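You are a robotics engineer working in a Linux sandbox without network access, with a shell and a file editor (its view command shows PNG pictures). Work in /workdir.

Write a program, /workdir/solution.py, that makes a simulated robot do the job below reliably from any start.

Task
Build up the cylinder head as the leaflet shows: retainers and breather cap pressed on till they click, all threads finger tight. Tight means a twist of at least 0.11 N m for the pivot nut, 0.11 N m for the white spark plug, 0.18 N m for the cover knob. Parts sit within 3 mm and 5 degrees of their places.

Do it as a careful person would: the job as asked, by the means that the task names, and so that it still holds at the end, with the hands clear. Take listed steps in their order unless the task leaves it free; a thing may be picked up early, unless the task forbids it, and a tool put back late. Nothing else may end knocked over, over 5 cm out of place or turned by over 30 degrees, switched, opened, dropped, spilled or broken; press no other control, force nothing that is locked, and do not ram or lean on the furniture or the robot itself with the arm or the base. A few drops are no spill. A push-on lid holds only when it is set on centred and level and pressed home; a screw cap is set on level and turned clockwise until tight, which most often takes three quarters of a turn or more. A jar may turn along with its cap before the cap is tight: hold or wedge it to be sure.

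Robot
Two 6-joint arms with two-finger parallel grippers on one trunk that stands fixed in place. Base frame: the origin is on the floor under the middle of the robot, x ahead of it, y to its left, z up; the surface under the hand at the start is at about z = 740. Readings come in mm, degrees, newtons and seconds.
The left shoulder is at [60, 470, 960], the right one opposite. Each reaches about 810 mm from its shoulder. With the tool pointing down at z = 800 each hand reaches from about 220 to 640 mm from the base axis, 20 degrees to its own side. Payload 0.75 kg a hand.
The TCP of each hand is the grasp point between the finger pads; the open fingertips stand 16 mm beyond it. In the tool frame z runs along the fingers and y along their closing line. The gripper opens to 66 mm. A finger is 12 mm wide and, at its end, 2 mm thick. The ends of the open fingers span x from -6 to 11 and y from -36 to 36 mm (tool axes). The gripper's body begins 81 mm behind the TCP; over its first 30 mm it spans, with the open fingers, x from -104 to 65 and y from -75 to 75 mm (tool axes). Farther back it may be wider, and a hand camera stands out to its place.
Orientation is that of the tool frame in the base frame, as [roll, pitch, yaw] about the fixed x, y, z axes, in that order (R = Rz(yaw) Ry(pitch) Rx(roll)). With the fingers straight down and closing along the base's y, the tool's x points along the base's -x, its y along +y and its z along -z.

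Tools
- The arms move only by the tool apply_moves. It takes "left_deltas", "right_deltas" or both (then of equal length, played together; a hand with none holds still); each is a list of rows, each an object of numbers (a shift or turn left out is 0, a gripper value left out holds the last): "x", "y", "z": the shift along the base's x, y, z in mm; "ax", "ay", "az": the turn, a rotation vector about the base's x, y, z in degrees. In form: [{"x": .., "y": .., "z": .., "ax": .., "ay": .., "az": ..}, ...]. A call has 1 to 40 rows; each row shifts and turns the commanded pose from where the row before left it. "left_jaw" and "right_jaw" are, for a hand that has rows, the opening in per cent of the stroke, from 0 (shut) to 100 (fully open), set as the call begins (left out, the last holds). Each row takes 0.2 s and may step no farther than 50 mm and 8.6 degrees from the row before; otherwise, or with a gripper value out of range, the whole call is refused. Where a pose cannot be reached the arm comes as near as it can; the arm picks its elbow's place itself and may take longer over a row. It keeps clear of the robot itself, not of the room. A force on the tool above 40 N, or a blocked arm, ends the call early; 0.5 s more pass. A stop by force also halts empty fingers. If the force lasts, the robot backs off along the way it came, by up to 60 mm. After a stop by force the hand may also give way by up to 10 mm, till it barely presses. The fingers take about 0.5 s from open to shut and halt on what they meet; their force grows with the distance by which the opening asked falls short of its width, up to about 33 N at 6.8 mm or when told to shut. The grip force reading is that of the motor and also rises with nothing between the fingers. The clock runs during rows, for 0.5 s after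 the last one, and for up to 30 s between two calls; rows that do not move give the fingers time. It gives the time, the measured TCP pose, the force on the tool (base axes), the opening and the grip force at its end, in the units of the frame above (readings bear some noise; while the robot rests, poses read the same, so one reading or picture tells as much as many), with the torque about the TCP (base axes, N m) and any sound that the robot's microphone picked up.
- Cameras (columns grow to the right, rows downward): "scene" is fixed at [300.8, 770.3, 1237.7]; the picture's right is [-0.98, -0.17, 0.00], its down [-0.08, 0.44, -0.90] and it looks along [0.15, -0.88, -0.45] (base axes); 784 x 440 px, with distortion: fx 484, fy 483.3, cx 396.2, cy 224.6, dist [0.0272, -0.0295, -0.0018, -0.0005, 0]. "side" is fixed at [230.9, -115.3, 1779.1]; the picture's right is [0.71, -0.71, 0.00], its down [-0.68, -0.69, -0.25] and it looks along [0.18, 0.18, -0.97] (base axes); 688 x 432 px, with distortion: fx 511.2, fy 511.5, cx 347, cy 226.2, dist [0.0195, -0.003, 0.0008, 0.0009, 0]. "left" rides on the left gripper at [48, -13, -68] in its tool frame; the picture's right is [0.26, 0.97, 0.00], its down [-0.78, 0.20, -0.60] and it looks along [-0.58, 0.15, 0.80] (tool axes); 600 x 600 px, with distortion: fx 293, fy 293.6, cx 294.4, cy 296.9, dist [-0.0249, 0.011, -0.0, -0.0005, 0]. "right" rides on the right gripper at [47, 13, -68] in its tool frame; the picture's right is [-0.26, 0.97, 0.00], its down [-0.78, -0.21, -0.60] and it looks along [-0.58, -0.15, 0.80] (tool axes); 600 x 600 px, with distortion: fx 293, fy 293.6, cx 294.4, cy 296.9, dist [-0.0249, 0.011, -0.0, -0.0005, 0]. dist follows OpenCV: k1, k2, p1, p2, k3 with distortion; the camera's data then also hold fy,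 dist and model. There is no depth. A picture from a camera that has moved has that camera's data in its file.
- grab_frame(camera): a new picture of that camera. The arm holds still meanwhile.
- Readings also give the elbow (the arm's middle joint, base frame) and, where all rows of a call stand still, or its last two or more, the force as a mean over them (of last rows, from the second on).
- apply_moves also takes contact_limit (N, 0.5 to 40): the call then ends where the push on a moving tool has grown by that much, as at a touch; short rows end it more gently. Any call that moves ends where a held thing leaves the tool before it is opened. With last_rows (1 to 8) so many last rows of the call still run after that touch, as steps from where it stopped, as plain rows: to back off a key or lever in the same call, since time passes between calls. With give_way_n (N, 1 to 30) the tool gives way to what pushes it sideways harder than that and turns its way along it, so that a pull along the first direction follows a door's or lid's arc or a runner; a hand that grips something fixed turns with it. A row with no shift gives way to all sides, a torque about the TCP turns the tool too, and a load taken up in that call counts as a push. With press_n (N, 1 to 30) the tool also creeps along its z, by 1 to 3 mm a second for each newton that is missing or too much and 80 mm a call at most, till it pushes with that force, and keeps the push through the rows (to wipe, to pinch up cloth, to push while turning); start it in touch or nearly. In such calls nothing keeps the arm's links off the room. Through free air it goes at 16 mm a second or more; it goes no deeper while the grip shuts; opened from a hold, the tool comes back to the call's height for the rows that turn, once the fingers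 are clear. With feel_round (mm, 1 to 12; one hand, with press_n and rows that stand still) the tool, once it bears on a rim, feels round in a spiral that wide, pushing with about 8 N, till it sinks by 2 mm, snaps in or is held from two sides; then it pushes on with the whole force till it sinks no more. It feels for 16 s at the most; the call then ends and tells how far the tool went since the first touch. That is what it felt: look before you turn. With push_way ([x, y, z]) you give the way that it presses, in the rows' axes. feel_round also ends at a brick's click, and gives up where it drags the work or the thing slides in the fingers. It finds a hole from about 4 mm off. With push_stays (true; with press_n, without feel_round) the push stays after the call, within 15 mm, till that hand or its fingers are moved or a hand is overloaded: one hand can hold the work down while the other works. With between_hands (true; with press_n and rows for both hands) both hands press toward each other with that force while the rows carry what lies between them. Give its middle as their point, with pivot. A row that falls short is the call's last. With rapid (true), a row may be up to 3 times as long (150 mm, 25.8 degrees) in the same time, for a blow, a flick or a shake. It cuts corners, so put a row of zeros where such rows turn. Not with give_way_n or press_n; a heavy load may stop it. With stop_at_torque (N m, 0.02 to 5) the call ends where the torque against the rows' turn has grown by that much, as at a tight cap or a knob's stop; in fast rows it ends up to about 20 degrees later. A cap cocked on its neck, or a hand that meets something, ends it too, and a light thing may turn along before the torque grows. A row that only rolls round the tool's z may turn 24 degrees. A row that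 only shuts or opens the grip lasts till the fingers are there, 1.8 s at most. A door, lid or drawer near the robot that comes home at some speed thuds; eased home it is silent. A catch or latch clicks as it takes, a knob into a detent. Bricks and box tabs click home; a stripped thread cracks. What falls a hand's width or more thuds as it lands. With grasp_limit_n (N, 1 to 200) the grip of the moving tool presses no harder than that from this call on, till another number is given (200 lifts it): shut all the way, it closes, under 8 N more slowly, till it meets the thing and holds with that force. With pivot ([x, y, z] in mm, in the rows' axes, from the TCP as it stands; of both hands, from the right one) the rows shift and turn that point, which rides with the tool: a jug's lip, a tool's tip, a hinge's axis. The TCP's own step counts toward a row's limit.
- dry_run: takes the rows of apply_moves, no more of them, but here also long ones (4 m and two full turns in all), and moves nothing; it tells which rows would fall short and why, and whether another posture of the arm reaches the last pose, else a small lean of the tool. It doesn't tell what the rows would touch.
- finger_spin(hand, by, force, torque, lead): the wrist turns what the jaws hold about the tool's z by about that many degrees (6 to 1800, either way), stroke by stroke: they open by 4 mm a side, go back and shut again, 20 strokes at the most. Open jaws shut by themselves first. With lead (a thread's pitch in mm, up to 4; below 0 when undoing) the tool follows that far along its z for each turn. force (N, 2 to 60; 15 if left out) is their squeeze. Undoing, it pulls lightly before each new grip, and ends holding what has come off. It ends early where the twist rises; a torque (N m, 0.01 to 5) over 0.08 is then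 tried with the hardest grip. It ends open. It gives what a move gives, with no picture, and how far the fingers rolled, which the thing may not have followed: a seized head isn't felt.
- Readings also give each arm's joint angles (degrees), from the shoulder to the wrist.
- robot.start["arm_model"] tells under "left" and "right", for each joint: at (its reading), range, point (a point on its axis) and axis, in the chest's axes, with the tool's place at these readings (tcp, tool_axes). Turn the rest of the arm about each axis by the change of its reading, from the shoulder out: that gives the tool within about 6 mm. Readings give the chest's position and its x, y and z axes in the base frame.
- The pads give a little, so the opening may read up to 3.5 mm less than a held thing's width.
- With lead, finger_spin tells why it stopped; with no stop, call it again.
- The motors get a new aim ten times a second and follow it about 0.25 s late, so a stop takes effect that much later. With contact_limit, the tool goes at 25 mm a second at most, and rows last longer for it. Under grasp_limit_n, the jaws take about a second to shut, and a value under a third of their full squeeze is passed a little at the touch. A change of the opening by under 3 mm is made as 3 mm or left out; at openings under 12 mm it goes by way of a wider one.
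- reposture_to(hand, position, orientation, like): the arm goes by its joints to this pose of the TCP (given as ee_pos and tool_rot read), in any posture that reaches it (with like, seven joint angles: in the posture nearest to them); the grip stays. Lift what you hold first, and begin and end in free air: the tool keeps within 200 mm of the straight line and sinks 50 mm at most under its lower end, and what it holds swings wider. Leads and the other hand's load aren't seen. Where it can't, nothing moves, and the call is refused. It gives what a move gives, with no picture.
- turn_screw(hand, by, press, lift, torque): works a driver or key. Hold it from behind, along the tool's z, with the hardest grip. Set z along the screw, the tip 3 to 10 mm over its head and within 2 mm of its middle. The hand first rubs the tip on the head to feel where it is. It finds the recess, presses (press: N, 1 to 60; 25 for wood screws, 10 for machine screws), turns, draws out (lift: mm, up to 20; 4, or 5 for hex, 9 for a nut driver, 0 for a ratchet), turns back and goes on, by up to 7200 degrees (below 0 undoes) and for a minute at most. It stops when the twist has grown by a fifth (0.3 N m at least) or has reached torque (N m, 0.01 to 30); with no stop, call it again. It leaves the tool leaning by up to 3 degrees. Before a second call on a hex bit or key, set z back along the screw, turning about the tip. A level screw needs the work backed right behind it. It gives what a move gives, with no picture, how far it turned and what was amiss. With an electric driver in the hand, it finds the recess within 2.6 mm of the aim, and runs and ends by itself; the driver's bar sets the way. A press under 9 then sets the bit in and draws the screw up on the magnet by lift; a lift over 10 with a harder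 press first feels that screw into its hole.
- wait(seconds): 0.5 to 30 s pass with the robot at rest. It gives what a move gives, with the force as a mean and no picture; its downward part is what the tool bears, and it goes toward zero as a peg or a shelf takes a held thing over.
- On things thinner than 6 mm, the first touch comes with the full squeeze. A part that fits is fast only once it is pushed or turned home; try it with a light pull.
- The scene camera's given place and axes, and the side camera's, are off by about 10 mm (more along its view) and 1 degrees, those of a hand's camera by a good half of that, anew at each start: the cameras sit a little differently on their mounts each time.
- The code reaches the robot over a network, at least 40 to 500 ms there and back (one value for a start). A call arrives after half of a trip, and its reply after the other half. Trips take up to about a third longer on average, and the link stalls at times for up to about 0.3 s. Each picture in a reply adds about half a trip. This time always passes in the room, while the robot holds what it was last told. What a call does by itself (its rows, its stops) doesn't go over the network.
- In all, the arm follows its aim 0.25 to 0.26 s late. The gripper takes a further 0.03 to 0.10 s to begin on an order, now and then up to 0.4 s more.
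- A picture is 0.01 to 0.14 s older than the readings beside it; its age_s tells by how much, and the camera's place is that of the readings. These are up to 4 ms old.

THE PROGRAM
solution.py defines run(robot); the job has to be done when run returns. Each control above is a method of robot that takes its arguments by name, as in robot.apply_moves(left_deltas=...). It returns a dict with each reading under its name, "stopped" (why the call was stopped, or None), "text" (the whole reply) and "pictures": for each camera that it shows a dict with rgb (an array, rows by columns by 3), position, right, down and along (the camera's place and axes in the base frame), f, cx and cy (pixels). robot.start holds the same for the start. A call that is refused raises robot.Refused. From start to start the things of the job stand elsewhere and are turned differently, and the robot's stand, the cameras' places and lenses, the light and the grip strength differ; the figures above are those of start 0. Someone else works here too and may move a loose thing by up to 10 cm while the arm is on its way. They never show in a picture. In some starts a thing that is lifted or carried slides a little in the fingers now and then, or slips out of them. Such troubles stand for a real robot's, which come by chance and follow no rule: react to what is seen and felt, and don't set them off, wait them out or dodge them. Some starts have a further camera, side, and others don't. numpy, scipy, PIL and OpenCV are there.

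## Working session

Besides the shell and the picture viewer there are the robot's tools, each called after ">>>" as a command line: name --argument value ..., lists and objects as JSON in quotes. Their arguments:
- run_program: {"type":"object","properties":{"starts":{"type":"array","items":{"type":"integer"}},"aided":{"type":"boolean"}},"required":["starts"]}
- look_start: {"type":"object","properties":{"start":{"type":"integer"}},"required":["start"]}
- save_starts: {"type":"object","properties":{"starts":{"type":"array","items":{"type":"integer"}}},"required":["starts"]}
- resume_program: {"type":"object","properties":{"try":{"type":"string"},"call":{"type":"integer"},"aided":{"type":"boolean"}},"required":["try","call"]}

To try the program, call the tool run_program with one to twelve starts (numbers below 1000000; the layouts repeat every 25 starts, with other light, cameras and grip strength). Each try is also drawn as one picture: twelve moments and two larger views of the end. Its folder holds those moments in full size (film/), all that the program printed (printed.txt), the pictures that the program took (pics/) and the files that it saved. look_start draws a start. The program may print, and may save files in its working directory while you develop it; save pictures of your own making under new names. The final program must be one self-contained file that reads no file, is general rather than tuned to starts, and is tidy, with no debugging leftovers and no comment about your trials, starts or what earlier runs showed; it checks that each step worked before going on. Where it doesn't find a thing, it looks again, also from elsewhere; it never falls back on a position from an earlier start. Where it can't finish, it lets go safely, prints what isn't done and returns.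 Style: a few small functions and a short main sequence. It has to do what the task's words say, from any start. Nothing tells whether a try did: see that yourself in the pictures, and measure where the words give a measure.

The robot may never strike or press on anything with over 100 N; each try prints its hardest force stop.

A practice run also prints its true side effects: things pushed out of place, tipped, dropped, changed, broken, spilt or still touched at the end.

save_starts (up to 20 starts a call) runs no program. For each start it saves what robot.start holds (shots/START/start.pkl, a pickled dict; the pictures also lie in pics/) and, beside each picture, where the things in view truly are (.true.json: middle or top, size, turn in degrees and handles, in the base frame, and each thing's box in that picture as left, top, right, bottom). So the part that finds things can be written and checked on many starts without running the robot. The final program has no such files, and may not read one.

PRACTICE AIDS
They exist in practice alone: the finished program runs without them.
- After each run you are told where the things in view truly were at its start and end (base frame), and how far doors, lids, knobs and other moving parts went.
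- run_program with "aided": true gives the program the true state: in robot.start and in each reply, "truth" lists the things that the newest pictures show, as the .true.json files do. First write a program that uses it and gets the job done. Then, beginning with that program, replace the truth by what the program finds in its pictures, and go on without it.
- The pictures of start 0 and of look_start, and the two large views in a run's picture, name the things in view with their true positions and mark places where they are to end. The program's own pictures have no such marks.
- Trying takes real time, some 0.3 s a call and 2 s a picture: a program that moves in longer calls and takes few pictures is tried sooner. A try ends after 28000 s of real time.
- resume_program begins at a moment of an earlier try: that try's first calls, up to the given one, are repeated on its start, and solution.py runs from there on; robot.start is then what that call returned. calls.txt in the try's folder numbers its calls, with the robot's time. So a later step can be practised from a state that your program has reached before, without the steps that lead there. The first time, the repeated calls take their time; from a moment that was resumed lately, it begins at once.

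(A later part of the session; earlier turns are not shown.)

```bash
cd /workdir; cat src/kin.py src/parts.py src/arm.py
```

```text
from world import *

# ---------------------------------------------------------------- the arms' build

UPPER, FORE, HAND, BEND = 305.86, 300.0, 199.7, 11.236
LIMITS = np.array([(-170, 170), (-100, 66), (16, 170), (-165, 165), (10, 121), (-170, 170)])
DOWN = np.diag([-1.0, 1, -1])
STROKE = 66.0
FINGER_TIP = np.array([(-1.32, -0.1, 14.7), (8.43, 0.04, 15), (8.28, 1.9, 15), (-1.3, 1.9, 14.7)])
FINGER_ROOT = np.array([(-13.83, 3.4, -20), (15.03, 3.85, -20), (15.3, 17.28, -20), (-13.8, 17.3, -20)])


def forward(q):
    """The tool's pose, from the shoulder, at these joint angles."""
    waist = turn(q[0] * Z)
    fore = waist @ turn((q[1] + q[2]) * Y)
    tool = fore @ turn(q[3] * Z) @ turn(q[4] * Y) @ turn(q[5] * Z)
    return pose(UPPER * waist @ turn((q[1] + BEND) * Y) @ Z + FORE * fore @ Z + HAND * tool @ Z, tool)


def inverse(tool):
    """Joint angles for poses from the shoulder; beyond reach the elbow is dead straight, which is past its limit."""
    x, y, z = np.moveaxis(tool[..., :3, 3] - HAND * tool[..., :3, 2], -1, 0)
    elbow = np.arccos(np.clip((x * x + y * y + z * z - UPPER ** 2 - FORE ** 2) / (2 * UPPER * FORE), -1, 1))
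    waist, upper = np.arctan2(y, x), np.arctan2(np.hypot(x, y), z) - np.arctan2(FORE * np.sin(elbow), UPPER + FORE * np.cos(elbow))
    m = Rotation.from_euler("yz", np.stack([upper + elbow, waist], -1)).inv().as_matrix() @ tool[..., :3, :3]
    wrist = np.arctan2(m[..., 1, 2], m[..., 0, 2]), np.arccos(m[..., 2, 2].clip(-1, 1)), np.arctan2(m[..., 2, 1], -m[..., 2, 0])
    return np.degrees(np.stack([waist, upper, elbow, *wrist], -1)) + (0, -BEND, BEND, 0, 0, 0)


def allowed(q, margin=0):
    return ((LIMITS[:, 0] + margin < q) & (q < LIMITS[:, 1] - margin)).all(-1)


def fingers(gap, length=1.0, margin=0.0):
    """Corners of both fingers; `length` 1 reaches 35 mm back from the tips."""
    corners = np.vstack([FINGER_TIP, FINGER_TIP + length * (FINGER_ROOT - FINGER_TIP)])
    corners = corners + margin * np.array([(-1, -1, 1), (1, -1, 1), (1, 1, 1), (-1, 1, 1)] * 2)
    return [(corners + gap / 2 * Y) * (1, s, 1) for s in (1, -1)]


def finger_outline(gap):
    pairs = ((0, 4), (0, 1), (2, 6))
    return Shape([], lines=[finger[[a, b]] for finger in fingers(gap, 0.9) for a, b in pairs], step=1.0)


class Calibration:
    """Kalman filter of what one arm's readings leave out.

    State: the work's place and turn (4), the camera's seat (6), steady (6) and passing (6) joint errors.
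    """

    PRIOR = np.r_[25, 25, 3, 3, 5, 5, 8, 0.7, 0.7, 0.7, 1.5, 1, 1, 3, 2.5, 4, np.zeros(6)]
    PLAY = np.array([0.1, 0.12, 0.12, 0.25, 0.25, 0.3])

    def __init__(self, work, mount):
        self.work, self.mount, self.q = work, mount, None
        self.state, self.spread = np.zeros(22), np.diag(self.PRIOR ** 2)

    def base(self, state=None):
        """The shoulder's pose in the work frame."""
        s = self.state if state is None else state
        return inv(self.work @ pose(s[:3], turn(s[3] * Z)))

    def offset(self, state=None):
        s = self.state if state is None else state
        return s[10:16] + s[16:]

    def tool(self, q, state=None):
        return self.base(state) @ forward(q + self.offset(state))

    def seat(self, state=None):
        return self.mount @ nudge((self.state if state is None else state)[4:10])

    def travel(self, q):
        """The passing errors fade as the joints move."""
        way = 1e3 if self.q is None else np.abs(q - self.q) + 0.1 * np.abs(q - self.q).max()
        keep = np.r_[np.ones(16), np.exp(-(way + 0.3) / 12) * np.ones(6)]
        self.q, self.state = q, self.state * keep
        self.spread = keep[:, None] * self.spread * keep + np.diag((1 - keep ** 2) * np.r_[np.zeros(16), self.PLAY] ** 2)

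    def loosen(self, mm):
        """The board may have shifted by about that much."""
        self.spread = self.spread + np.diag(np.r_[mm, mm, 0, mm / 4, np.zeros(18)] ** 2)

    def learn(self, picture, shape, frame_of, least=0.65):
        """Correct the state from a shape that stands at frame_of(state) before the camera; gives the share of it that was found."""
        root = np.linalg.cholesky(self.spread + 1e-9 * np.eye(22))
        views, x = [(picture, shape)], np.zeros(22)

        def place(x):
            return [frame_of(self.state + root @ x)]

        found = list(linearise(views, place, x))
        if not found or len(found[0][1]) < 40:
            return None
        doubt = np.median(norm(found[0][4], axis=(1, 2)))
        for attempt in range(4 if doubt > 4 else 1):
            if doubt > 4:
                x = search(views, place, x, np.geomspace(doubt, 3, int(doubt ** 0.4) + 7), attempt)
            x, information, share = fit(views, place, x, (7, 4, 2, 2))
            if share > least:
                break
        self.debug = doubt, x @ x, len(found[0][1])  # dev
        if share > least:
            self.state, self.spread = self.state + root @ x, root @ inv(information) @ root.T
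        return share
from kin import *

# ---------------------------------------------------------------- the parts
# A part's frame has its origin in the middle of its underside.

UPRIGHT, FLIPPED, LYING, ON_EDGE = (turn(degrees * X) for degrees in (0, 180, 90, -90))
Grip = namedtuple("Grip", "frame width fee")


@dataclass(eq=False)
class Kind:
    name: str
    pieces: list            # corners and colour of each convex piece
    rims: list
    rests: list             # the ways it may come to lie
    grips: list
    clear: float            # heights over its place: clear of all on the head,
    entry: float            # about to enter,
    loose: float = 0        # resting loosely,
    drops: tuple = (0,)     # and how far above that it may be let go
    lean: float = 54        # of the hand, at the most, when it goes in
    topple: float = 0       # tilt from which it falls back to rest
    turns: int = 24         # how often in a full turn it looks the same
    reversible: bool = False
    coiled: bool = False    # only its outline tells its pose
    weight: float = 0       # height of its centre of mass over its middle
    click: tuple = None     # height of its top and the fingers' gap, for pressing it on
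    thread: tuple = None    # pitch, and height and width of where the fingers turn it

    def __post_init__(self):
        solids, self.tints = [corners for corners, _ in self.pieces], np.array([tint for _, tint in self.pieces])
        low, high = np.vstack(solids).min(0), np.vstack(solids).max(0)
        self.middle, self.size, self.breadth = (low + high) / 2, norm(high - low), min(high - low)
        self.shape = Shape(solids, self.rims, step=1 + (self.size > 120))
        self.shape.rows[:, 12] *= not self.coiled
        self.sketch = Shape(solids, self.rims, step=min(self.size, 2.5 * self.breadth + 15) / 12)
        corners = self.shape.corners[ConvexHull(self.shape.corners).vertices]
        self.hull = np.vstack([self.sketch.skin[:, :3], corners[::1 + (self.turns > 6)]])
        self.long = X if self.turns < 3 else Z

    def alike(self, frame):
        """The poses that can't be told from this one."""
        ends = [frame, frame @ about(self.middle, 180 * X)][:1 + self.reversible]
        return np.array([end @ pose(rotation=turn(360 * k / self.turns * Z)) for end in ends for k in range(self.turns)])

    def nearest(self, frame, other):
        """Of the poses that can't be told from this one, that which is turned most like the other."""
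        frame = min(self.alike(frame), key=lambda like: norm((like - other)[:3, :3]))
        return frame @ pose(rotation=turn(turn_vector(inv(frame) @ other) * Z * (self.turns > 6)))


def hexagon(across, bottom, top):
    return post(across / 3 ** 0.5, bottom, top, sides=6)


def lathe(*profile):
    return np.vstack([ring(radius, z) for radius, z in profile])


def bore(radius, top):
    return [ring(radius, top), ring(radius, 0)[::-1]]


def band(outer, inner, top):
    """A flat loop as convex pieces."""
    pairs = zip(outer, inner, np.roll(outer, 1, 0), np.roll(inner, 1, 0))
    return [prism(np.array(corners), top) for corners in pairs]


def grips(middle, width, headings=(0,), roll=0, fee=0):
    """The fingers close along the y of a grip's frame."""
    return [Grip(pose(middle, turn(roll * X) @ turn(heading * Z)), width, fee) for heading in headings]


SPRING = Kind("valve spring", [(lathe((8.5, 0), (9.5, 1), (9.5, 20), (8.5, 21)), BLUE)], bore(7.5, 21), [UPRIGHT, LYING],
              grips((0, 0, 15), 19) + grips((0, 0, 10.5), 21, roll=90, fee=12), clear=35, entry=35, topple=24, reversible=True, coiled=True)
RETAINER = Kind("spring retainer", [(post(10.2, 0, 6.7), BLACK)], bore(4.1, 6.7), [UPRIGHT, LYING],
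                grips((0, 0, 6.3), 20), clear=12, entry=12, loose=1, topple=44, reversible=True, click=(7.5, 12.5))
ROD = Kind("push rod", [(lathe((1, 0), (2.6, 0.8), (3.5, 2.5), (3.5, 91.5), (2.6, 93.2), (1, 94)), STEEL)], [], [LYING],
           grips((0, 0, 85), 6.5), clear=62, entry=62, lean=72, reversible=True)
ROCKER = Kind("rocker arm", [(prism(np.vstack([ring(5.4, 0, (-21.8, 0)), ring(7.7, 0, (23.5, 0))]), 10), STEEL),
                             (prism(np.vstack([ring(8.5, 0), ring(5, 0, (-12, 0), 4), ring(5, 0, (12, 0), 4)]), 10), STEEL),
                             (lathe((5.5, 10), (4.1, 12.2), (1.5, 13.3)) + 24 * X, STEEL)],
              [*bore(4.5, 10), ring(5.6, 10, (24, 0))], [UPRIGHT, LYING, ON_EDGE],
              grips((2, 0, 6.5), 16.4, (0, 180)) + grips((4, 0, 5), 10, (0, 180), roll=90)
              + grips((-19, 0, 6), 11.4, (0, 180), fee=8) + grips((21, 0, 6), 15.2, (0, 180), fee=8), clear=23, entry=23, topple=46, turns=1)
NUT = Kind("pivot nut", [(hexagon(13.6, 1.2, 12.6), YELLOW), (post(8.3, 0, 1.2), YELLOW)], bore(4.3, 12.6), [UPRIGHT, FLIPPED, LYING],
           grips((0, 0, 8.5), 13.5) + grips((0, 0, 7), 15.7, (30,), fee=8), clear=13.5, entry=13.5, loose=8, topple=22, turns=6,
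           thread=(1.25, 8.8, 13.5))
PLUG = Kind("spark plug", [(post(6.7, 1, 17.5), STEEL), (post(9.2, 17.5, 25.4), STEEL), (hexagon(20.9, 25.4, 35.3), STEEL),
                           (lathe((6, 35.3), (5.4, 69.5)), WHITE), (post(2, 69.5, 77), STEEL)], [], [turn(95 * X)],
            grips((0, 0, 44), 11.5, (0, 15, 30, 45)) + grips((0, 0, 60), 11, (0, 15, 30, 45), fee=6) + grips((0, 0, 10), 13.2, (0, 15, 30, 45), fee=6),
            clear=20, entry=20, loose=3.6, lean=100, turns=6, weight=-10, thread=(1.25, 31, 21))
GASKET = Kind("gasket", [(piece, CORK) for piece in band(plate((98, 94), 18, 0), plate((80, 76), 9, 0), 4)], [], [UPRIGHT],
              [grip for x, y, heading in ((-40.5, 38.5, 45), (-27, 42.5, 0), (0, 42.5, 0), (27, 42.5, 0), (40.5, 38.5, -45), (44.5, 0, 90))
               for grip in grips((x, y, 6.3), 9, (heading, heading + 180))], clear=58, entry=18, drops=(7, 9, 12, 16), turns=2)
COVER = Kind("rocker cover", [(prism(plate((87, 82.2), 11.7, 3), 53.5), RED), (prism(plate((98, 94), 17.6, 0), 3), RED),
                              (prism(plate((65, 35.5), 8.5, 53.5, (6.5, 0)), 65), RED)],
             [ring(3.2, 65), ring(4.6, 65, (28, 0))], [UPRIGHT], grips((0, 0, 60.5), 35, (0, 180)), clear=54, entry=7, turns=1)
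KNOB = Kind("cover knob", [(post(13.3, 65, 76), BLACK), (post(6, 59.5, 65), STEEL), (post(2.6, 0, 59.5), STEEL)], [], [turn(82 * X)],
            grips((0, 0, 69.5), 26) + grips((0, 0, 48), 5.2, fee=6), clear=62, entry=62, loose=6, lean=100, weight=12, thread=(1.0, 70, 26))
CAP = Kind("breather cap", [(lathe((8.8, 9.3), (8.8, 21.3), (6.6, 24)), YELLOW), (lathe((3.3, 0), (4.2, 1.5), (4.2, 9.3)), STEEL)], [],
           [LYING], grips((0, 0, 16), 17.5) + grips((0, 0, 12), 24, roll=90, fee=12), clear=12, entry=12, loose=0.8, lean=100, weight=4, click=(24, 0))


@dataclass(eq=False)
class Part:
    kind: Kind
    goal: np.ndarray
    pose: np.ndarray = None     # None while it isn't known
    last_seen: np.ndarray = None
    perched: bool = False       # in a holder or on the head, not lying on the ground
    placed: bool = False
    done: bool = False
    fixture: bool = False

    def solids(self):
        return [] if self.pose is None or self.fixture else moved(self.kind.shape.solids, self.pose)

    def bodies(self):
        return [] if self.pose is None or self.fixture else [apply(self.pose, corners) for corners in self.kind.shape.bodies]

    def middle(self):
        return apply(self.pose, self.kind.middle)

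    def lose(self):
        self.last_seen = self.last_seen if self.pose is None else self.middle()
        self.pose, self.perched, self.placed = None, False, False


def parts_list():
    """In the leaflet's order."""
    pairs = [(SPRING, -4, 96), (RETAINER, -4, 118.5), (ROD, 42, 38), (ROCKER, 18, 128.5), (NUT, 18, 138.6)]
    singles = [(PLUG, -54.2, 81.4), (GASKET, 18, 98), (COVER, 18, 102), (KNOB, 18, 110), (CAP, 46, 157.7)]
    parts = [Part(kind, pose((x, y, z))) for kind, x, z in pairs for y in SIDES]
    for part, y in zip((part for part in parts if part.kind is ROD), (150, 200)):
        part.pose, part.perched = pose((80.3, y, 0)), True
    return parts + [Part(kind, pose((x, 0, z))) for kind, x, z in singles]
from find import *

# ---------------------------------------------------------------- moving and looking

SLACK = np.array([0.22, 0.6, 0.42, 0.08, 0.05, 0.17])
STIFFNESS = np.array([43, 265, 227, 10, 37, 10])
JOG = np.array([0, 0, 0, 0, 0, 3])  # a brief roll makes the arm take up the smallest of steps
PAD = np.array([3.5, 0, 10])


class Setback(Exception):
    """A step went otherwise than planned."""


def sag(q):
    return np.array([0, -norm(forward(q)[:2, 3]) / 445, -0.6 * np.sin(np.radians(q[1] + q[2])), 0, 0, 0])


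def slab(profile, half_width):
    return np.array([(x, y, z) for x, z in profile for y in (-half_width, half_width)], float)


HOUSING = Shape([slab([(-19, -81), (19, -81), (-19, -106), (19, -106)], 76),
                 slab([(19, -84), (54, -81), (65, -92), (54, -103), (19, -100)], 26),
                 slab([(-32, -100), (32, -100), (-32, -225), (32, -225)], 32),
                 slab([(-32, -122), (-102, -104), (-120, -132), (-32, -160)], 27)], step=9)
BODY = np.vstack([HOUSING.corners, HOUSING.rows[:, :3], HOUSING.skin[HOUSING.skin[:, 5] > -0.5, :3]])
FINGER_RINGS = np.array([fingers(0, length)[0][4:] for length in (0, 0.15, 0.3, 0.5, 0.75, 1, 1.3, 1.6, 1.9, 2.2)])
FINGER = np.vstack([*FINGER_RINGS, *(FINGER_RINGS + np.roll(FINGER_RINGS, 1, 1)) / 2])


def finger_points(gap):
    """Points all over both fingers, tips first, for one gap or for each of several."""
    one = FINGER + np.multiply.outer(gap, [Y / 2])
    return np.stack([one, one * (1, -1, 1)], -2).reshape(*np.shape(gap), -1, 3)


def away(tool):
    """The steepest way up that passes between the fingers."""
    return unit(Z - tool[2, 1] * tool[:3, 1])


def raised(q, rise):
    """Joints with the wrist that much higher, and drawn in where the reach ends."""
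    tool = forward(q)
    wrist = tool[:3, 3] - HAND * tool[:3, 2] + rise * Z
    out = norm(wrist[:2])
    wrist[:2] *= min(out - 0.25 * rise, np.sqrt(max(590 ** 2 - wrist[2] ** 2, 0))) / out
    high = inverse(pose(wrist + HAND * tool[:3, 2], tool[:3, :3]))
    return np.r_[high[:3], q[3], np.clip(q[4] + (q - high)[1:3].sum() * (abs(q[3]) < 45), *LIMITS[4]), q[5]]


class Arm:
    """One arm and its camera. Poses are in the work frame; `hold` is that of the held part in the tool's."""

    def __init__(self, robot, side):
        self.robot, self.side, start = robot, side, robot.start
        self.shoulder = np.round(np.add(start["chest position"], start["arm_model"][side]["point"][1]))
        self.held, self.parked, self.clicks, self.whim = None, False, 0, np.zeros(6)
        self.read(start)
        self.aim, self.bias, self.command = self.q, np.zeros(6), None
        self.mount = inv(pose(self.shoulder) @ forward(self.q)) @ Picture(start["pictures"][side]).pose

    def set_out(self, work, scene):
        self.scene, self.cal = scene, Calibration(pose(-self.shoulder) @ work, self.mount)
        self.anchor()
        self.look(fit_fingers=True)

    def read(self, reply):
        roll, pitch, yaw = reply[self.side + "_tool_rot"]
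        q = inverse(pose(reply[self.side + "_ee_pos"] - self.shoulder, turn(yaw * Z) @ turn(pitch * Y) @ turn(roll * X)))
        told = np.array(reply[self.side + "_joint angles"])[[0, 1, 3, 4, 5, 6]]
        told = told * ((-1, 1, 1, -1, 1, -1) if self.side == "left" else 1)
        self.q = told if np.abs(q - told).max() > 0.5 else q
        self.gap, self.reply = reply[self.side + "_finger_gap"], reply
        self.clicks += any(sound in str(reply.get("heard")) for sound in ("snap", "click"))

    @property
    def tool(self):
        return self.cal.tool(self.q)

    @property
    def load(self):
        """The pose of the held part."""
        return self.tool @ self.hold

    def joints(self, tools):
        """The readings at which the tool truly has these poses."""
        return inverse(inv(self.cal.base()) @ tools) - self.cal.offset()

    def call(self, name, **arguments):
        try:
            self.read(getattr(self.robot, name)(**arguments))
        except self.robot.Refused as refusal:
            raise Setback(str(refusal)) from None
        return self.reply["stopped"]

    def anchor(self):
        """Moves are relative to a commanded pose that no reading shows; this sets it to a known one."""
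        self.aim, self.command = self.q, forward(self.q + sag(self.q) + self.bias)
        turns = Rotation.from_matrix(self.command[:3, :3]).as_euler("xyz", degrees=True)
        self.call("reposture_to", hand=self.side, position=list(self.command[:3, 3] + self.shoulder),
                  orientation=list(turns), like=self.reply[self.side + "_joint angles"])

    def move(self, path, pace=1.0, pause=0, rest=1, jaw=None, push=np.zeros(6), learn=0.4, **options):
        """Run through joint targets, leading each joint by its friction's slack, and at last by `push`.

        The share `learn` of what the joints then fall short is put down to sag and not to a touch.
        """
        start, here, aims = self.q, self.q, [self.aim]
        for n, q in enumerate(path):
            q = q + push * (n == len(path) - 1)
            first, last = aims[-1], q + np.sign(q - here) * (np.abs(q - here) > 0.04) * SLACK
            way = inv(forward(first)) @ forward(last)
            count = int(max(norm(way[:3, 3]) / 36, np.abs(last - first).sum() / 14, norm(turn_vector(way)) / 6.5) / pace) + 1
            aims += [first + (last - first) * (k + 1) / count for k in range(count)]
            here = q
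        if len(path) and np.abs(aims[-1] - aims[-2]).max() < 2 and learn:
            aims.insert(-1, aims[-1] + JOG)
        poses = [self.command] + [forward(q + sag(q) + self.bias) for q in aims[1:]]
        steps = [np.r_[(b - a)[:3, 3], turn_vector(b @ inv(a))] for a, b in zip(poses, poses[1:])]
        rows = [{}] * pause + [dict(zip(("x", "y", "z", "ax", "ay", "az"), map(float, row))) for row in steps] + [{}] * rest
        if jaw is not None:
            options[self.side + "_jaw"] = float(np.clip(100 * jaw / STROKE, 0, 100))
        if pace > 1:
            options["rapid"] = True
        for k in range(0, len(rows), 40):
            if stop := self.call("apply_moves", **{self.side + "_deltas": rows[k:k + 40]}, **options):
                self.anchor()
                raise Setback(stop)
        self.aim, self.command = aims[-1], poses[-1]
        stirred = np.where(np.abs(self.q - start) > 0.05, 1, 0.5)
        self.bias = np.clip(self.bias + learn * stirred * np.clip(here - self.q, -1, 1), -1, 1)

    def grip(self, gap):
        self.move([], rest=3, jaw=gap, learn=0)

    def relax(self):
        """Stop pressing on whatever the hand touches."""
        if (np.abs(self.aim - self.q) - SLACK).max() > 0.3:
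            self.move([self.q], learn=0)

    def lean_on(self, force, point):
        """How far each joint must be aimed beyond its place for a point of the tool to push with this force."""
        here = apply(self.tool, point)
        levers = [(apply(self.cal.tool(self.q + np.degrees(1e-3) * e), point) - here) for e in np.eye(6)]
        return np.degrees(np.array(levers) @ force / STIFFNESS)

    def steer(self, goal, point=PAD, leeway=1.0):
        """Joint targets that bring a point of the tool to its place, sparing the large, sticky joints."""
        def miss(q):
            tool = self.cal.tool(q)
            return np.r_[apply(tool, point) - apply(goal, point), turn_vector(tool @ inv(goal))] / (0.2, 0.2, leeway / 2, 0.6, 0.6, 0.6)

        exact, options = self.through([goal])[0], []
        rate = np.transpose([(miss(exact + 0.1 * e) - miss(exact)) * 10 for e in np.eye(6)])
        for large in itertools.product((False, True), repeat=3):
            free = np.r_[large, True, True, True]
            q = np.where(free, exact, self.q)
            q[free] -= np.linalg.solve(rate[:, free].T @ rate[:, free] + np.eye(free.sum()) / 4, rate[:, free].T @ rate @ (q - exact))
            options.append((norm(rate @ (q - exact)) ** 2 + free @ (5, 2, 8, 0, 0, 0), q))
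        return min(options, key=lambda option: option[0])[1]

    def through(self, tools):
        path = self.joints(np.array(tools))
        if not allowed(path).all() or np.abs(np.diff(path, axis=0)).max(initial=0) > 90:
            raise Setback("a pose is out of reach")
        return path

    def line(self, goal):
        """Joint targets along the straight way to a pose."""
        start = self.tool
        shift, spin = (goal - start)[:3, 3], turn_vector(goal @ inv(start))
        count = int(max(norm(shift) / 20, norm(spin) / 6)) + 1
        return self.through([pose(start[:3, 3] + t * shift, turn(t * spin) @ start[:3, :3]) for t in np.arange(1, count + 1) / count])

    def rise(self, height):
        """Up from the work, making sure that the hand does get there."""
        goal = lifted(self.tool, height, Z if self.held else away(self.tool))
        for _ in range(3):
            self.move(self.line(goal) if allowed(self.joints(goal)) else [raised(self.q, height)], learn=0)
            if (goal - self.tool)[2, 3] < 8:
                return
        raise Setback("the hand does not come free")

    def travel(self, goal, jaw=None):
        """Go to joint angles by the lowest way that keeps clear of the room."""
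        points = np.vstack([BODY, finger_points(round(self.gap)), finger_points(round(jaw or self.gap))])
        if self.held:
            points = np.vstack([points, apply(self.hold, self.held.kind.hull)])
        solids = self.scene.obstacles(self.held)

        def room(q):
            return depth_outside(solids, apply(self.cal.tool(q), points)).min()

        if room(self.q) < 5:
            self.rise(40)
        need = max(1, min(22, room(self.q) - 3, room(goal) - 3))
        for up, down in sorted(itertools.product((0, 40, 80, 130, 190, 260), repeat=2), key=sum):
            path = [raised(self.q, up)] * (up > 0) + [raised(goal, down)] * (down > 0) + [goal]
            legs = zip([self.q] + path, path)
            if all(room(a + t * (b - a)) > need for a, b in legs for t in np.linspace(0, 1, int(np.abs(b - a).max() / 2) + 2)):
                return self.move(path, jaw=jaw, rest=2, learn=0.2)
        raise Setback("there is no free way")

    def park(self):
        self.travel(np.array([-10 * np.sign(self.shoulder[1]), -25, 125, 0, 70, 0]))
        self.parked = True

    def snap(self):
        picture = Picture(self.robot.grab_frame(camera=self.side)["pictures"][self.side])
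        q = inverse(pose(-self.shoulder) @ picture.pose @ inv(self.mount))
        if np.abs(q - self.q).max() < 2:
            self.q = q
        self.cal.travel(self.q)
        return picture

    def look(self, part=None, fit_fingers=False):
        """A picture for seeing that part; its pose is fitted to the fixtures in it."""
        picture, cal = self.snap(), self.cal
        if fit_fingers:
            cal.learn(picture, finger_outline(self.gap), lambda s: inv(cal.seat(s)), 0.82)
        hand = [faces(finger) for finger in fingers(self.gap, 2.2, 0.5)]
        load = moved(self.held.kind.shape.solids, self.hold) if self.held else []
        others = moved(self.scene.part_solids(self.held), inv(self.tool))
        picture.blind = moved(hand + load + others, inv(cal.seat()))
        cal.loosen(0.1)
        picture.share = cal.learn(picture, self.scene.fixtures, lambda s: inv(cal.tool(self.q, s) @ cal.seat(s)))
        if picture.share is not None and picture.share < 0.5:
            before = cal.spread
            cal.loosen(8)
            picture.share = cal.learn(picture, self.scene.fixtures, lambda s: inv(cal.tool(self.q, s) @ cal.seat(s)), 0.72)
            cal.spread = cal.spread if picture.share > 0.72 else before
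        picture.pose, picture.fingers = self.tool @ cal.seat(), moved(hand, self.tool)
        self.scene.screen(picture, part)
        note("look", self, picture, part)  # dev
        return picture
```

```bash
cd /workdir; cat src/find.py
```

```text
from parts import *

# ---------------------------------------------------------------- finding things

BOARD_COLOUR = np.float32([0.5, 0.72, 0.637])
SHEET = pose((0, 0, -BOARD_THICK), np.c_[-Y, (0.5, 0, 0.866), (-0.866, 0, 0.5)])
SHEET_REDS = np.vstack([ring(9, 0, (-36, 66), 8), ring(8, 0, (83, 147), 8), ring(16, 0, (121, 55), 12)])
SHEET_EDGES = Shape([prism(plate((420, 300), 0, -2, (0, 152)), 0)], [plate((69, 67), 0, 0, (121, 48))], step=4)
STAND = np.vstack([apply(SHEET, SHEET_EDGES.corners), plate((1, 440), 0, -BOARD_THICK, (190, 0))])


def depth_map(picture, solids):
    """For each pixel its ray, and how deep in the picture that meets one of the solids."""
    height, width = picture.rgb.shape[:2]
    grid = np.float32(np.mgrid[1.5:width:4, 1.5:height:4].T)
    matrix = np.vstack([np.c_[np.diag(picture.focal), picture.centre], Z])
    flat = cv2.undistortPoints(grid.reshape(-1, 1, 2), matrix, picture.dist)[:, 0]
    rays = np.c_[flat, np.ones(len(flat))] @ picture.pose[:3, :3].T
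    depth = np.min([entry(solid, picture.pose[:3, 3], rays) for solid in solids] + [np.full(len(rays), 3000)], 0)
    return (cv2.resize(np.float32(a).reshape(*grid.shape[:2], -1), (width, height)) for a in (rays, depth))


def ground(picture, rays):
    """Masks of the pixels that should show bare board and bare table."""
    eye = picture.pose[:3, 3]
    reach = [(eye[2] - z) / np.maximum(-rays[..., 2], 1e-3) for z in (0, -BOARD_THICK)]
    top, low = ((np.abs(eye[:2] + rays[..., :2] * t[..., None] - BOARD_MIDDLE) - np.divide(BOARD_SIZE, 2)).max(2) for t in reach)
    free = cv2.erode(np.uint8(picture.depth > reach[0] - 1), np.ones((3, 3))) > 0
    return free & (top < -1), free & (top > 1) & (low > 1) & (low < 170) & (eye[0] + rays[..., 0] * reach[1] > -215)


def log_colour(picture, board):
    """Colour in logarithms, balanced on the board's green."""
    rgb = cv2.GaussianBlur(np.float32(picture.rgb), (0, 0), 1) + 4
    green = rgb[..., 1] > 1.2 * rgb[..., 0]
    green &= board if (green & board).sum() > 500 else green
    return np.log(rgb * BOARD_COLOUR / (np.median(rgb[green], 0) if green.any() else 150 * BOARD_COLOUR))


def study(picture, solids):
    """Note, for each pixel, how far off the known things are and how much it looks like each of the parts' colours."""
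    rays, picture.depth = depth_map(picture, solids + picture.fingers)
    board, table = ground(picture, rays)
    colour = log_colour(picture, board)
    red, blue = colour[..., 0] - colour[..., 1], colour[..., 2] - colour[..., 1]
    odd = colour - board[..., None] * np.log(BOARD_COLOUR)
    off_hue = np.hypot(odd[..., 0] - odd[..., 1], odd[..., 2] - odd[..., 1])
    bare, light = board | table, 0
    for blur, spread in ((75, 1.0), (37, 0.3), (25, 0.15)):
        weight = np.float32(bare * np.exp(-(off_hue / 0.12) ** 2 - ((odd[..., 1] - light) / spread) ** 2))
        total, count = (cv2.blur(cv2.blur(a, (blur, blur)), (blur, blur)) for a in (weight * odd[..., 1], weight))
        light = (total + 0.01 * light) / (count + 0.01)
    shade = colour[..., 1] - light
    glare = board & (unit(rays)[..., 2] < -0.93) & (np.hypot(red, blue) < 0.17) & (shade < 0.25)
    maps = [cv2.dilate((blue - 0.17) / 0.1, np.ones((3, 3))), np.minimum((-blue - 0.3) / 0.12, (0.27 - red) / 0.07),
            np.min([(red - 0.19) / 0.06, (0.45 - red) / 0.06, (-blue - 0.18) / 0.08], 0), (red - 0.42) / 0.2,
            np.where(glare & (shade > -0.75), 0.4, bare * np.minimum((-shade - 0.65) / 0.25, (0.28 - np.abs(red - 0.03)) / 0.08)),
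            bare * np.minimum((shade - np.where(board, -0.2, 0.03)) / 0.1, (0.22 - np.hypot(red, blue)) / 0.08)]
    unusual = np.maximum(off_hue / 0.12, np.abs(odd[..., 1] - light) / 0.17) - 1
    maps.append(bare * np.maximum(np.minimum(unusual, -np.max(maps[YELLOW:BLACK], 0)), -0.6))
    picture.tints = np.clip(maps, -1, 1).astype(np.float16)
    picture.tints[:WHITE, picture.rgb.min(2) > 235] = 0


def hide(picture, solids):
    """Take what these solids cover out of a studied picture."""
    _, depth = depth_map(picture, solids)
    covered = cv2.dilate(np.uint8(depth < picture.depth), np.ones((3, 3))) > 0
    picture.depth = np.minimum(picture.depth, depth)
    picture.tints[:, covered] = np.minimum(picture.tints[:, covered], 0)


def spot(picture, points):
    """Pixels of points in the camera's frame, their rows and columns, and whether nothing known hides them."""
    uv = picture.pixels(points)
    u, v = (np.clip(np.rint(uv[..., k]).astype(int), 0, picture.rgb.shape[1 - k] - 1) for k in (0, 1))
    inside = (np.abs(uv[..., 0] - u) < 1) & (np.abs(uv[..., 1] - v) < 1) & (points[..., 2] > 15)
    return uv, v, u, inside & (points[..., 2] < picture.depth[v, u] + 4)


def find_leaflet(pictures):
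    """The pose of the leaflet's foot, from its red drawings; None where they don't show."""
    frames = np.array([pose((x, y, 0), turn(yaw * Z)) for x in range(140, 271, 10) for y in range(-200, 201, 10) for yaw in range(-18, 19, 3)])
    score = 0
    for picture in pictures:
        _, v, u, seen = spot(picture, apply_each(inv(picture.pose) @ frames @ SHEET, SHEET_REDS))
        score = score + (seen * np.float32(picture.tints[RED, v, u])).mean(1)

    def place(x):
        return frames[score.argmax()] @ nudge((8 * x[0], 8 * x[1], 0, 0, 0, 3 * x[2]))

    x, _, _ = fit([(p, SHEET_EDGES) for p in pictures], lambda x: [inv(p.pose) @ place(x) @ SHEET for p in pictures], np.zeros(3), (14, 8, 4))
    return place(x) if score.max() > 0.4 else None


def resting(kind, places, turns):
    """Poses with the part's middle over each place, set down on what is there, and by how much each would rock."""
    frames = np.tile(np.eye(4), (len(places), 1, 1))
    frames[:, :3, :3] = turns
    frames[:, :3, 3] = np.c_[places, np.zeros(len(places))] - turns @ kind.middle
    points = apply_each(frames, kind.hull)
    gap = points[..., 2] - floor_height(points)
    frames[:, 2, 3] -= gap.min(1)
    gap -= gap.min(1, keepdims=True)
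    lever = points[..., :2] - apply_each(frames, kind.middle + [kind.weight * Z])[..., :2]
    rock = np.max([np.where(lever @ way[:2] > -1, gap, 99).min(1) for way in ring(1, 0, sides=6)], 0)
    return frames, rock


def likeness(picture, kind, frames, blur):
    """For each pose the evidence in a picture, from -1 to 1, and how much of the part would show."""
    views, skin, rows = inv(picture.pose) @ frames, kind.sketch.skin, kind.sketch.rows
    eyes = inv(views)[:, :3, 3]

    def facing(points, normals):
        return eyes @ normals.T - (points * normals).sum(1)

    def mean(values, weights):
        return np.bincount(n, values * weights, len(frames)) / (np.bincount(n, weights, len(frames)) + 1e-9)

    area = facing(skin[:, :3], skin[:, 3:6])
    n, k = np.nonzero(area > 0)
    _, v, u, seen = spot(picture, apply_each(views, skin[:, :3])[n, k])
    colour, shown = (mean(seen * a, area[n, k]) for a in (picture.tints[kind.tints[skin[k, 6].astype(int)], v, u], 1))
    f1, f2 = (facing(rows[:, :3], rows[:, i:i + 3]) > 0 for i in (6, 9))
    n, k = np.nonzero((f1 != f2) | (f1 & (rows[:, 12] != Shape.SMOOTH)))
    points, ways = np.einsum("nij,nkj->kni", views[n, :3, :3], rows[k, :6].reshape(-1, 2, 3))
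    uv, _, _, seen = spot(picture, points + views[n, :3, 3])
    miss = picture.misfit(uv, picture.pixels(points + ways + views[n, :3, 3]) - uv)
    scale = 1.5 + blur * picture.focal[0] / views[n, 2, 3].clip(30)
    return (colour + mean(seen * (1 - 2 * np.minimum(miss / scale, 1)), rows[k, 13])) / 2, shown


def evidence(pictures, kind, frames, blur):
    """Mean likeness over the pictures, in which the nearer count more."""
    total, weight = 0, 0.4
    for picture in pictures:
        near = 150 / np.maximum(norm(frames[:, :3, 3] - picture.pose[:3, 3], axis=1), 120)
        like, shown = likeness(picture, kind, frames, blur)
        total, weight = total + near * like, weight + near * shown
    return total / weight


def sightings(pictures, kind, middle, reach):
    """Places round a middle where, seen from above, the colours lie as the part's would; best first."""
    grid = np.dstack(np.meshgrid(*[np.arange(m - r, m + r + 1, 2.0) for m, r in zip(middle, reach)], indexing="ij"))
    points = np.dstack([grid, floor_height(grid) + min(kind.breadth / 2.5, 30)])
    total, count = 0, 0.4
    for picture in pictures:
        _, v, u, seen = spot(picture, apply(inv(picture.pose), points))
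        total, count = total + seen * np.float32(picture.tints[:, v, u]), count + seen
    votes, skin, half, score = np.float32(total / count), kind.shape.skin, int(kind.size / 4) + 1, -1
    for yaw in range(0, 360, 15):
        cells = np.rint((skin[:, :3] - kind.middle) @ (turn(yaw * Z) @ kind.rests[0])[:2].T / 2).astype(int) + half
        stamps = np.zeros((len(votes), 2 * half + 1, 2 * half + 1), np.float32)
        stamps[kind.tints[skin[:, 6].astype(int)], cells[:, 0], cells[:, 1]] = 1
        score = np.maximum(score, sum(cv2.filter2D(votes[k], -1, stamps[k] / stamps.sum(), borderType=cv2.BORDER_CONSTANT) for k in set(kind.tints)))
    peaks = (score >= cv2.dilate(score, np.ones((9, 9)))) & (score > 0.03)
    found = []
    for place in grid[peaks][np.argsort(-score[peaks])]:
        if all(norm(place - other) > kind.size / 6 + 10 for other in found):
            found.append(place)
    return found


def best_views(pictures, point, count=3):
    def worth(picture):
        points = apply(inv(picture.pose), point + ring(12, 3, sides=8))
        return spot(picture, points)[3].mean() / norm(points[0])

    return [picture for picture in sorted(pictures, key=worth, reverse=True)[:count] if worth(picture) > 0]


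def climb(pictures, kind, places, turns, blurs, keep):
    """Random hill climbing from each of these poses, of which fewer go on at each stage."""
    rng, propped = np.random.default_rng(0), 25 if kind.size > 45 else 7
    for blur, count in zip(blurs, keep):
        tries = max(5, 200 // len(places))
        kin = np.repeat(np.arange(len(places)), tries)
        shake = blur * rng.normal(size=(len(kin), 5)) * rng.choice((0, 0.3, 1), (len(kin), 5))
        shake[::tries] = 0
        places, turns = places[kin] + 0.7 * shake[:, :2], Rotation.from_rotvec(shake[:, 2:] * 3 / kind.size) * turns[kin]
        frames, rock = resting(kind, places, turns.as_matrix())
        usual = np.abs(frames[:, 2, 2] - kind.rests[0][2, 2]) < 0.4
        score = evidence(pictures, kind, frames, blur) - np.minimum(rock / (propped + 10 * blur), 3 / propped) + 0.04 * usual
        best = score.reshape(-1, tries).argmax(1) + np.arange(0, len(kin), tries)
        best = best[np.argsort(-score[best])[:count]]
        places, turns = places[best], turns[best]
    return score[best[0]], frames[best[0]]


def match(pictures, kind, place):
    """The evidence for the part lying about there, and its likeliest pose."""
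    pictures = best_views(pictures, np.r_[place, floor_height(place) + 5])
    leans = (0, 0.35, -0.35) if np.ptp(floor_height(place + ring(kind.size / 2, 0)[:, :2])) else (0,)
    turns = Rotation.from_matrix([turn(yaw * Z) @ turn(np.degrees(lean) * np.cross(Z, rest @ kind.long) + 0) @ rest
                                  for rest in kind.rests for lean in leans for yaw in range(0, 360, 20)])
    places = np.tile(place, (len(turns), 1))
    score, frame = climb(pictures, kind, places, turns, np.geomspace(2 + kind.size / 25, 1, 6), (40, 24, 12, 6, 3, 1))
    return compare(pictures, kind, frame) if score > -0.1 else (score, frame)


def compare(pictures, kind, frame):
    """The likeliest of a pose and those that look much like it: end for end, or rolled over."""
    if kind in (COVER, GASKET):
        changes = [turn(yaw * Z) for yaw in range(0, 360, 90)]
    else:
        rolls = range(0, 360, 90) if kind.turns < 3 else range(0, 360 // kind.turns, 20)
        changes = [turn(flip * Y) @ turn(roll * kind.long) for flip in (0, 180) for roll in rolls]
    shifts = np.outer(np.array([0, -1, 1]) * min(kind.size / 6, 10), frame[:3, :3] @ kind.long)
    places = np.repeat(apply(frame, kind.middle) + shifts, len(changes), 0)[:, :2]
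    turns = Rotation.from_matrix(np.tile(frame[:3, :3] @ changes, (len(shifts), 1, 1)))
    return climb(pictures, kind, places, turns, (2.5, 2, 1.4, 1, 0.6), (12, 6, 3, 2, 1))


def filled(picture):
    """A picture that shows only the springs, as solid blots."""
    colour, blots = log_colour(picture, False), np.zeros_like(picture.rgb)
    blue = cv2.morphologyEx(np.uint8(colour[..., 2] - colour[..., 1] > 0.2), cv2.MORPH_OPEN, np.ones((2, 2)))
    for outline in cv2.findContours(cv2.morphologyEx(blue, cv2.MORPH_CLOSE, np.ones((9, 9))), cv2.RETR_EXTERNAL, cv2.CHAIN_APPROX_SIMPLE)[0]:
        cv2.fillConvexPoly(blots, cv2.convexHull(outline), (200, 200, 200))
    return picture.repainted(blots)


def refit(kind, frame, pictures, spread, axes=None, wide=False):
    """A pose near `frame` fitted to the pictures' edges, and the share of them that were found."""
    axes = pose(apply(frame, kind.middle)) if axes is None else axes
    views, x = [(filled(picture) if kind.coiled else picture, kind.shape) for picture in pictures], np.zeros(6)

    def at(x):
        return axes @ nudge(x * spread) @ inv(axes) @ frame

    def place(x):
        return [inv(picture.pose) @ at(x) for picture in pictures]

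    if wide:
        x = search(views, place, x, np.geomspace(25, 3, 9))
    x, _, share = fit(views, place, x, (8, 5, 3, 2))
    return at(x), share


def track(kind, frame, picture, spread, leeway, usual=0.75, axes=None):
    """Like refit; but where less than the usual share is found, the part may have shifted by the leeway. Tells whether it has."""
    near = refit(kind, frame, [picture], spread, axes)
    far = refit(kind, frame, [picture], leeway, axes, wide=True) if near[1] < usual - 0.1 else near
    return (*far, True) if far[1] > max(near[1] + 0.1, 0.5) else (*near, False)


def polish(kind, frame, pictures):
    """Fit a resting part closely; one that stands on flat ground is set dead level."""
    middle, axis = apply(frame, kind.middle), frame[:3, 2]
    up = Z * np.sign(axis[2])
    level = angle(axis, up) < 14 and (kind is GASKET or not np.ptp(floor_height(apply(frame, kind.hull))))
    if level:
        frame = about(middle, unit(np.cross(axis, up)) * angle(axis, up)) @ frame
        frame = resting(kind, middle[None, :2], frame[None, :3, :3])[0][0]
    frame, share = refit(kind, frame, pictures, (2, 2, 0.5, 0.05, 0.05, 8) if level else (2, 2, 1, 4, 4, 5))
    if kind.turns > 6 and not level:
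        frame = frame @ pose(rotation=turn(bearing(frame[2, :2]) * Z))
    return frame, share


def overlap(a, b):
    """Whether two (kind, pose) take up the same room."""
    return any((depth_outside(moved(k1.shape.solids, f1), apply(f2, k2.sketch.skin[:, :3])) < 2).mean() > 0.25
               for (k1, f1), (k2, f2) in ((a, b), (b, a)))


def allot(leads, wanted):
    """Of the (evidence, kind, pose) leads those that fit together best, at most as many of each kind as are wanted."""
    if not leads:
        return []
    rows = [[lead[1] is kind for lead in leads] for kind in wanted]
    clashes = [np.isin(np.arange(len(leads)), pair) for pair in itertools.combinations(range(len(leads)), 2)
               if overlap(leads[pair[0]][1:], leads[pair[1]][1:])]
    limits = LinearConstraint(np.array(rows + clashes, float), 0, [*wanted.values()] + [1] * len(clashes))
    worth = [score * kind.size ** 0.25 for score, kind, _ in leads]
    chosen = milp(-np.array(worth), constraints=limits, integrality=1, bounds=(0, 1)).x > 0.5
    return sorted(itertools.compress(leads, chosen), key=lambda lead: -lead[0])


class Scene:
    """What stands where, as far as it is known."""

    GROUPS = [COVER], [GASKET], [SPRING, NUT, CAP], [KNOB, PLUG, ROCKER, RETAINER, ROD]
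    LOOKALIKES = {NUT: CAP, RETAINER: KNOB}

    def __init__(self, deck):
        self.fixtures, self.parts, self.refuted = fixtures(), parts_list(), []
        self.deck, self.stand, self.leaflet_found = deck, STAND * (1, 1.6, 1) + 170 * X, False
        self.furniture = [faces(corners) for corners in (TABLE, TUB, deck)]

    @property
    def leaflet(self):
        return faces(self.stand)

    def relief(self, *but):
        bodies = [body for part in self.parts if part not in but for body in part.bodies()]
        return Relief([*self.fixtures.bodies, TUB, self.deck, self.stand, *bodies])

    def part_solids(self, *but):
        return [solid for part in self.parts if part not in but for solid in part.solids()]

    def obstacles(self, *but):
        return [*self.fixtures.solids, *self.furniture, self.leaflet, *self.part_solids(*but)]

    def screen(self, picture, part):
        """Note in a picture all that may hide this part."""
        picture.blind = moved(picture.fingers + self.obstacles(part), inv(picture.pose))

    def take_in(self, cover):
        """Once the cover is on, the cameras go by it, and what goes into it follows it."""
        self.fixtures, cover.fixture = fixtures(cover.bodies(), [apply(cover.pose, rim) for rim in cover.kind.rims]), True
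        for part in self.parts[self.parts.index(cover) + 1:]:
            part.goal = pose((cover.pose @ inv(cover.goal) @ part.goal)[:3, 3])

    def place_leaflet(self, pictures):
        for picture in pictures:
            picture.blind = moved(picture.fingers + self.fixtures.solids, inv(picture.pose))
            study(picture, self.fixtures.solids + self.furniture)
        found = find_leaflet(pictures)
        if found is not None:
            self.stand, self.leaflet_found = apply(found, STAND), True

    def leads(self, kind, pictures, places, least):
        """Evidence, kind and pose for each place at which such a part may lie."""
        for place in places:
            score, frame = match(pictures, kind, place)
            doubts = sum(other is kind and norm(apply(frame, kind.middle) - where) < 15 for other, where in self.refuted)
            doubts += self.leaflet_found and depth_outside([self.leaflet], apply(frame, kind.hull)).min() < -7
            if score > least:
                yield score * 0.3 ** doubts, kind, frame

    def locate(self, parts, pictures, middle=(20, 0), reach=(240, 450), hints=(), least=0.02):
        """Look for these parts in the pictures; one that isn't there is left without a pose."""
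        for part in parts:
            part.lose()
        for picture in pictures:
            study(picture, [*self.fixtures.solids, *self.furniture, self.leaflet])
            hide(picture, self.part_solids())
            self.screen(picture, None)
        for group in self.GROUPS:
            wanted, leads = Counter(part.kind for part in parts if part.kind in group), []
            for kind, count in wanted.items():
                places = sightings(pictures, kind, middle, reach)[:2 if hints else 4 + count]
                leads += self.leads(kind, pictures, [*hints, *places], least)
            for score, kind, frame in allot(leads, wanted):
                part = next(part for part in parts if part.kind is kind and part.pose is None)
                part.pose, _ = polish(kind, frame, best_views(pictures, apply(frame, kind.middle)))
                part.score = score  # dev
                for picture in pictures:
                    hide(picture, part.solids())

    def confirm(self, part, picture):
        """Check in a close picture that the part is where it was believed to be, and how it lies."""
        kind, place = part.kind, part.middle()
        if part.perched:
            part.pose, share, _ = track(kind, part.pose, picture, (1, 1, 1, 1, 1, 3), (5, 5, 4, 8, 8, 15))
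            if share < 0.4:
                part.lose()
        else:
            rivals = {other: other.pose for other in self.parts if other.kind is self.LOOKALIKES.get(kind) and not other.perched}
            self.locate([part, *rivals], [picture], place[:2], [20 + kind.size / 2] * 2, [place[:2]], least=0.12)
            for other, former in rivals.items():
                other.pose = other.pose if part.pose is None and other.pose is not None else former
        if part.pose is None:
            self.refuted.append((kind, place))
        return part.pose is not None
```

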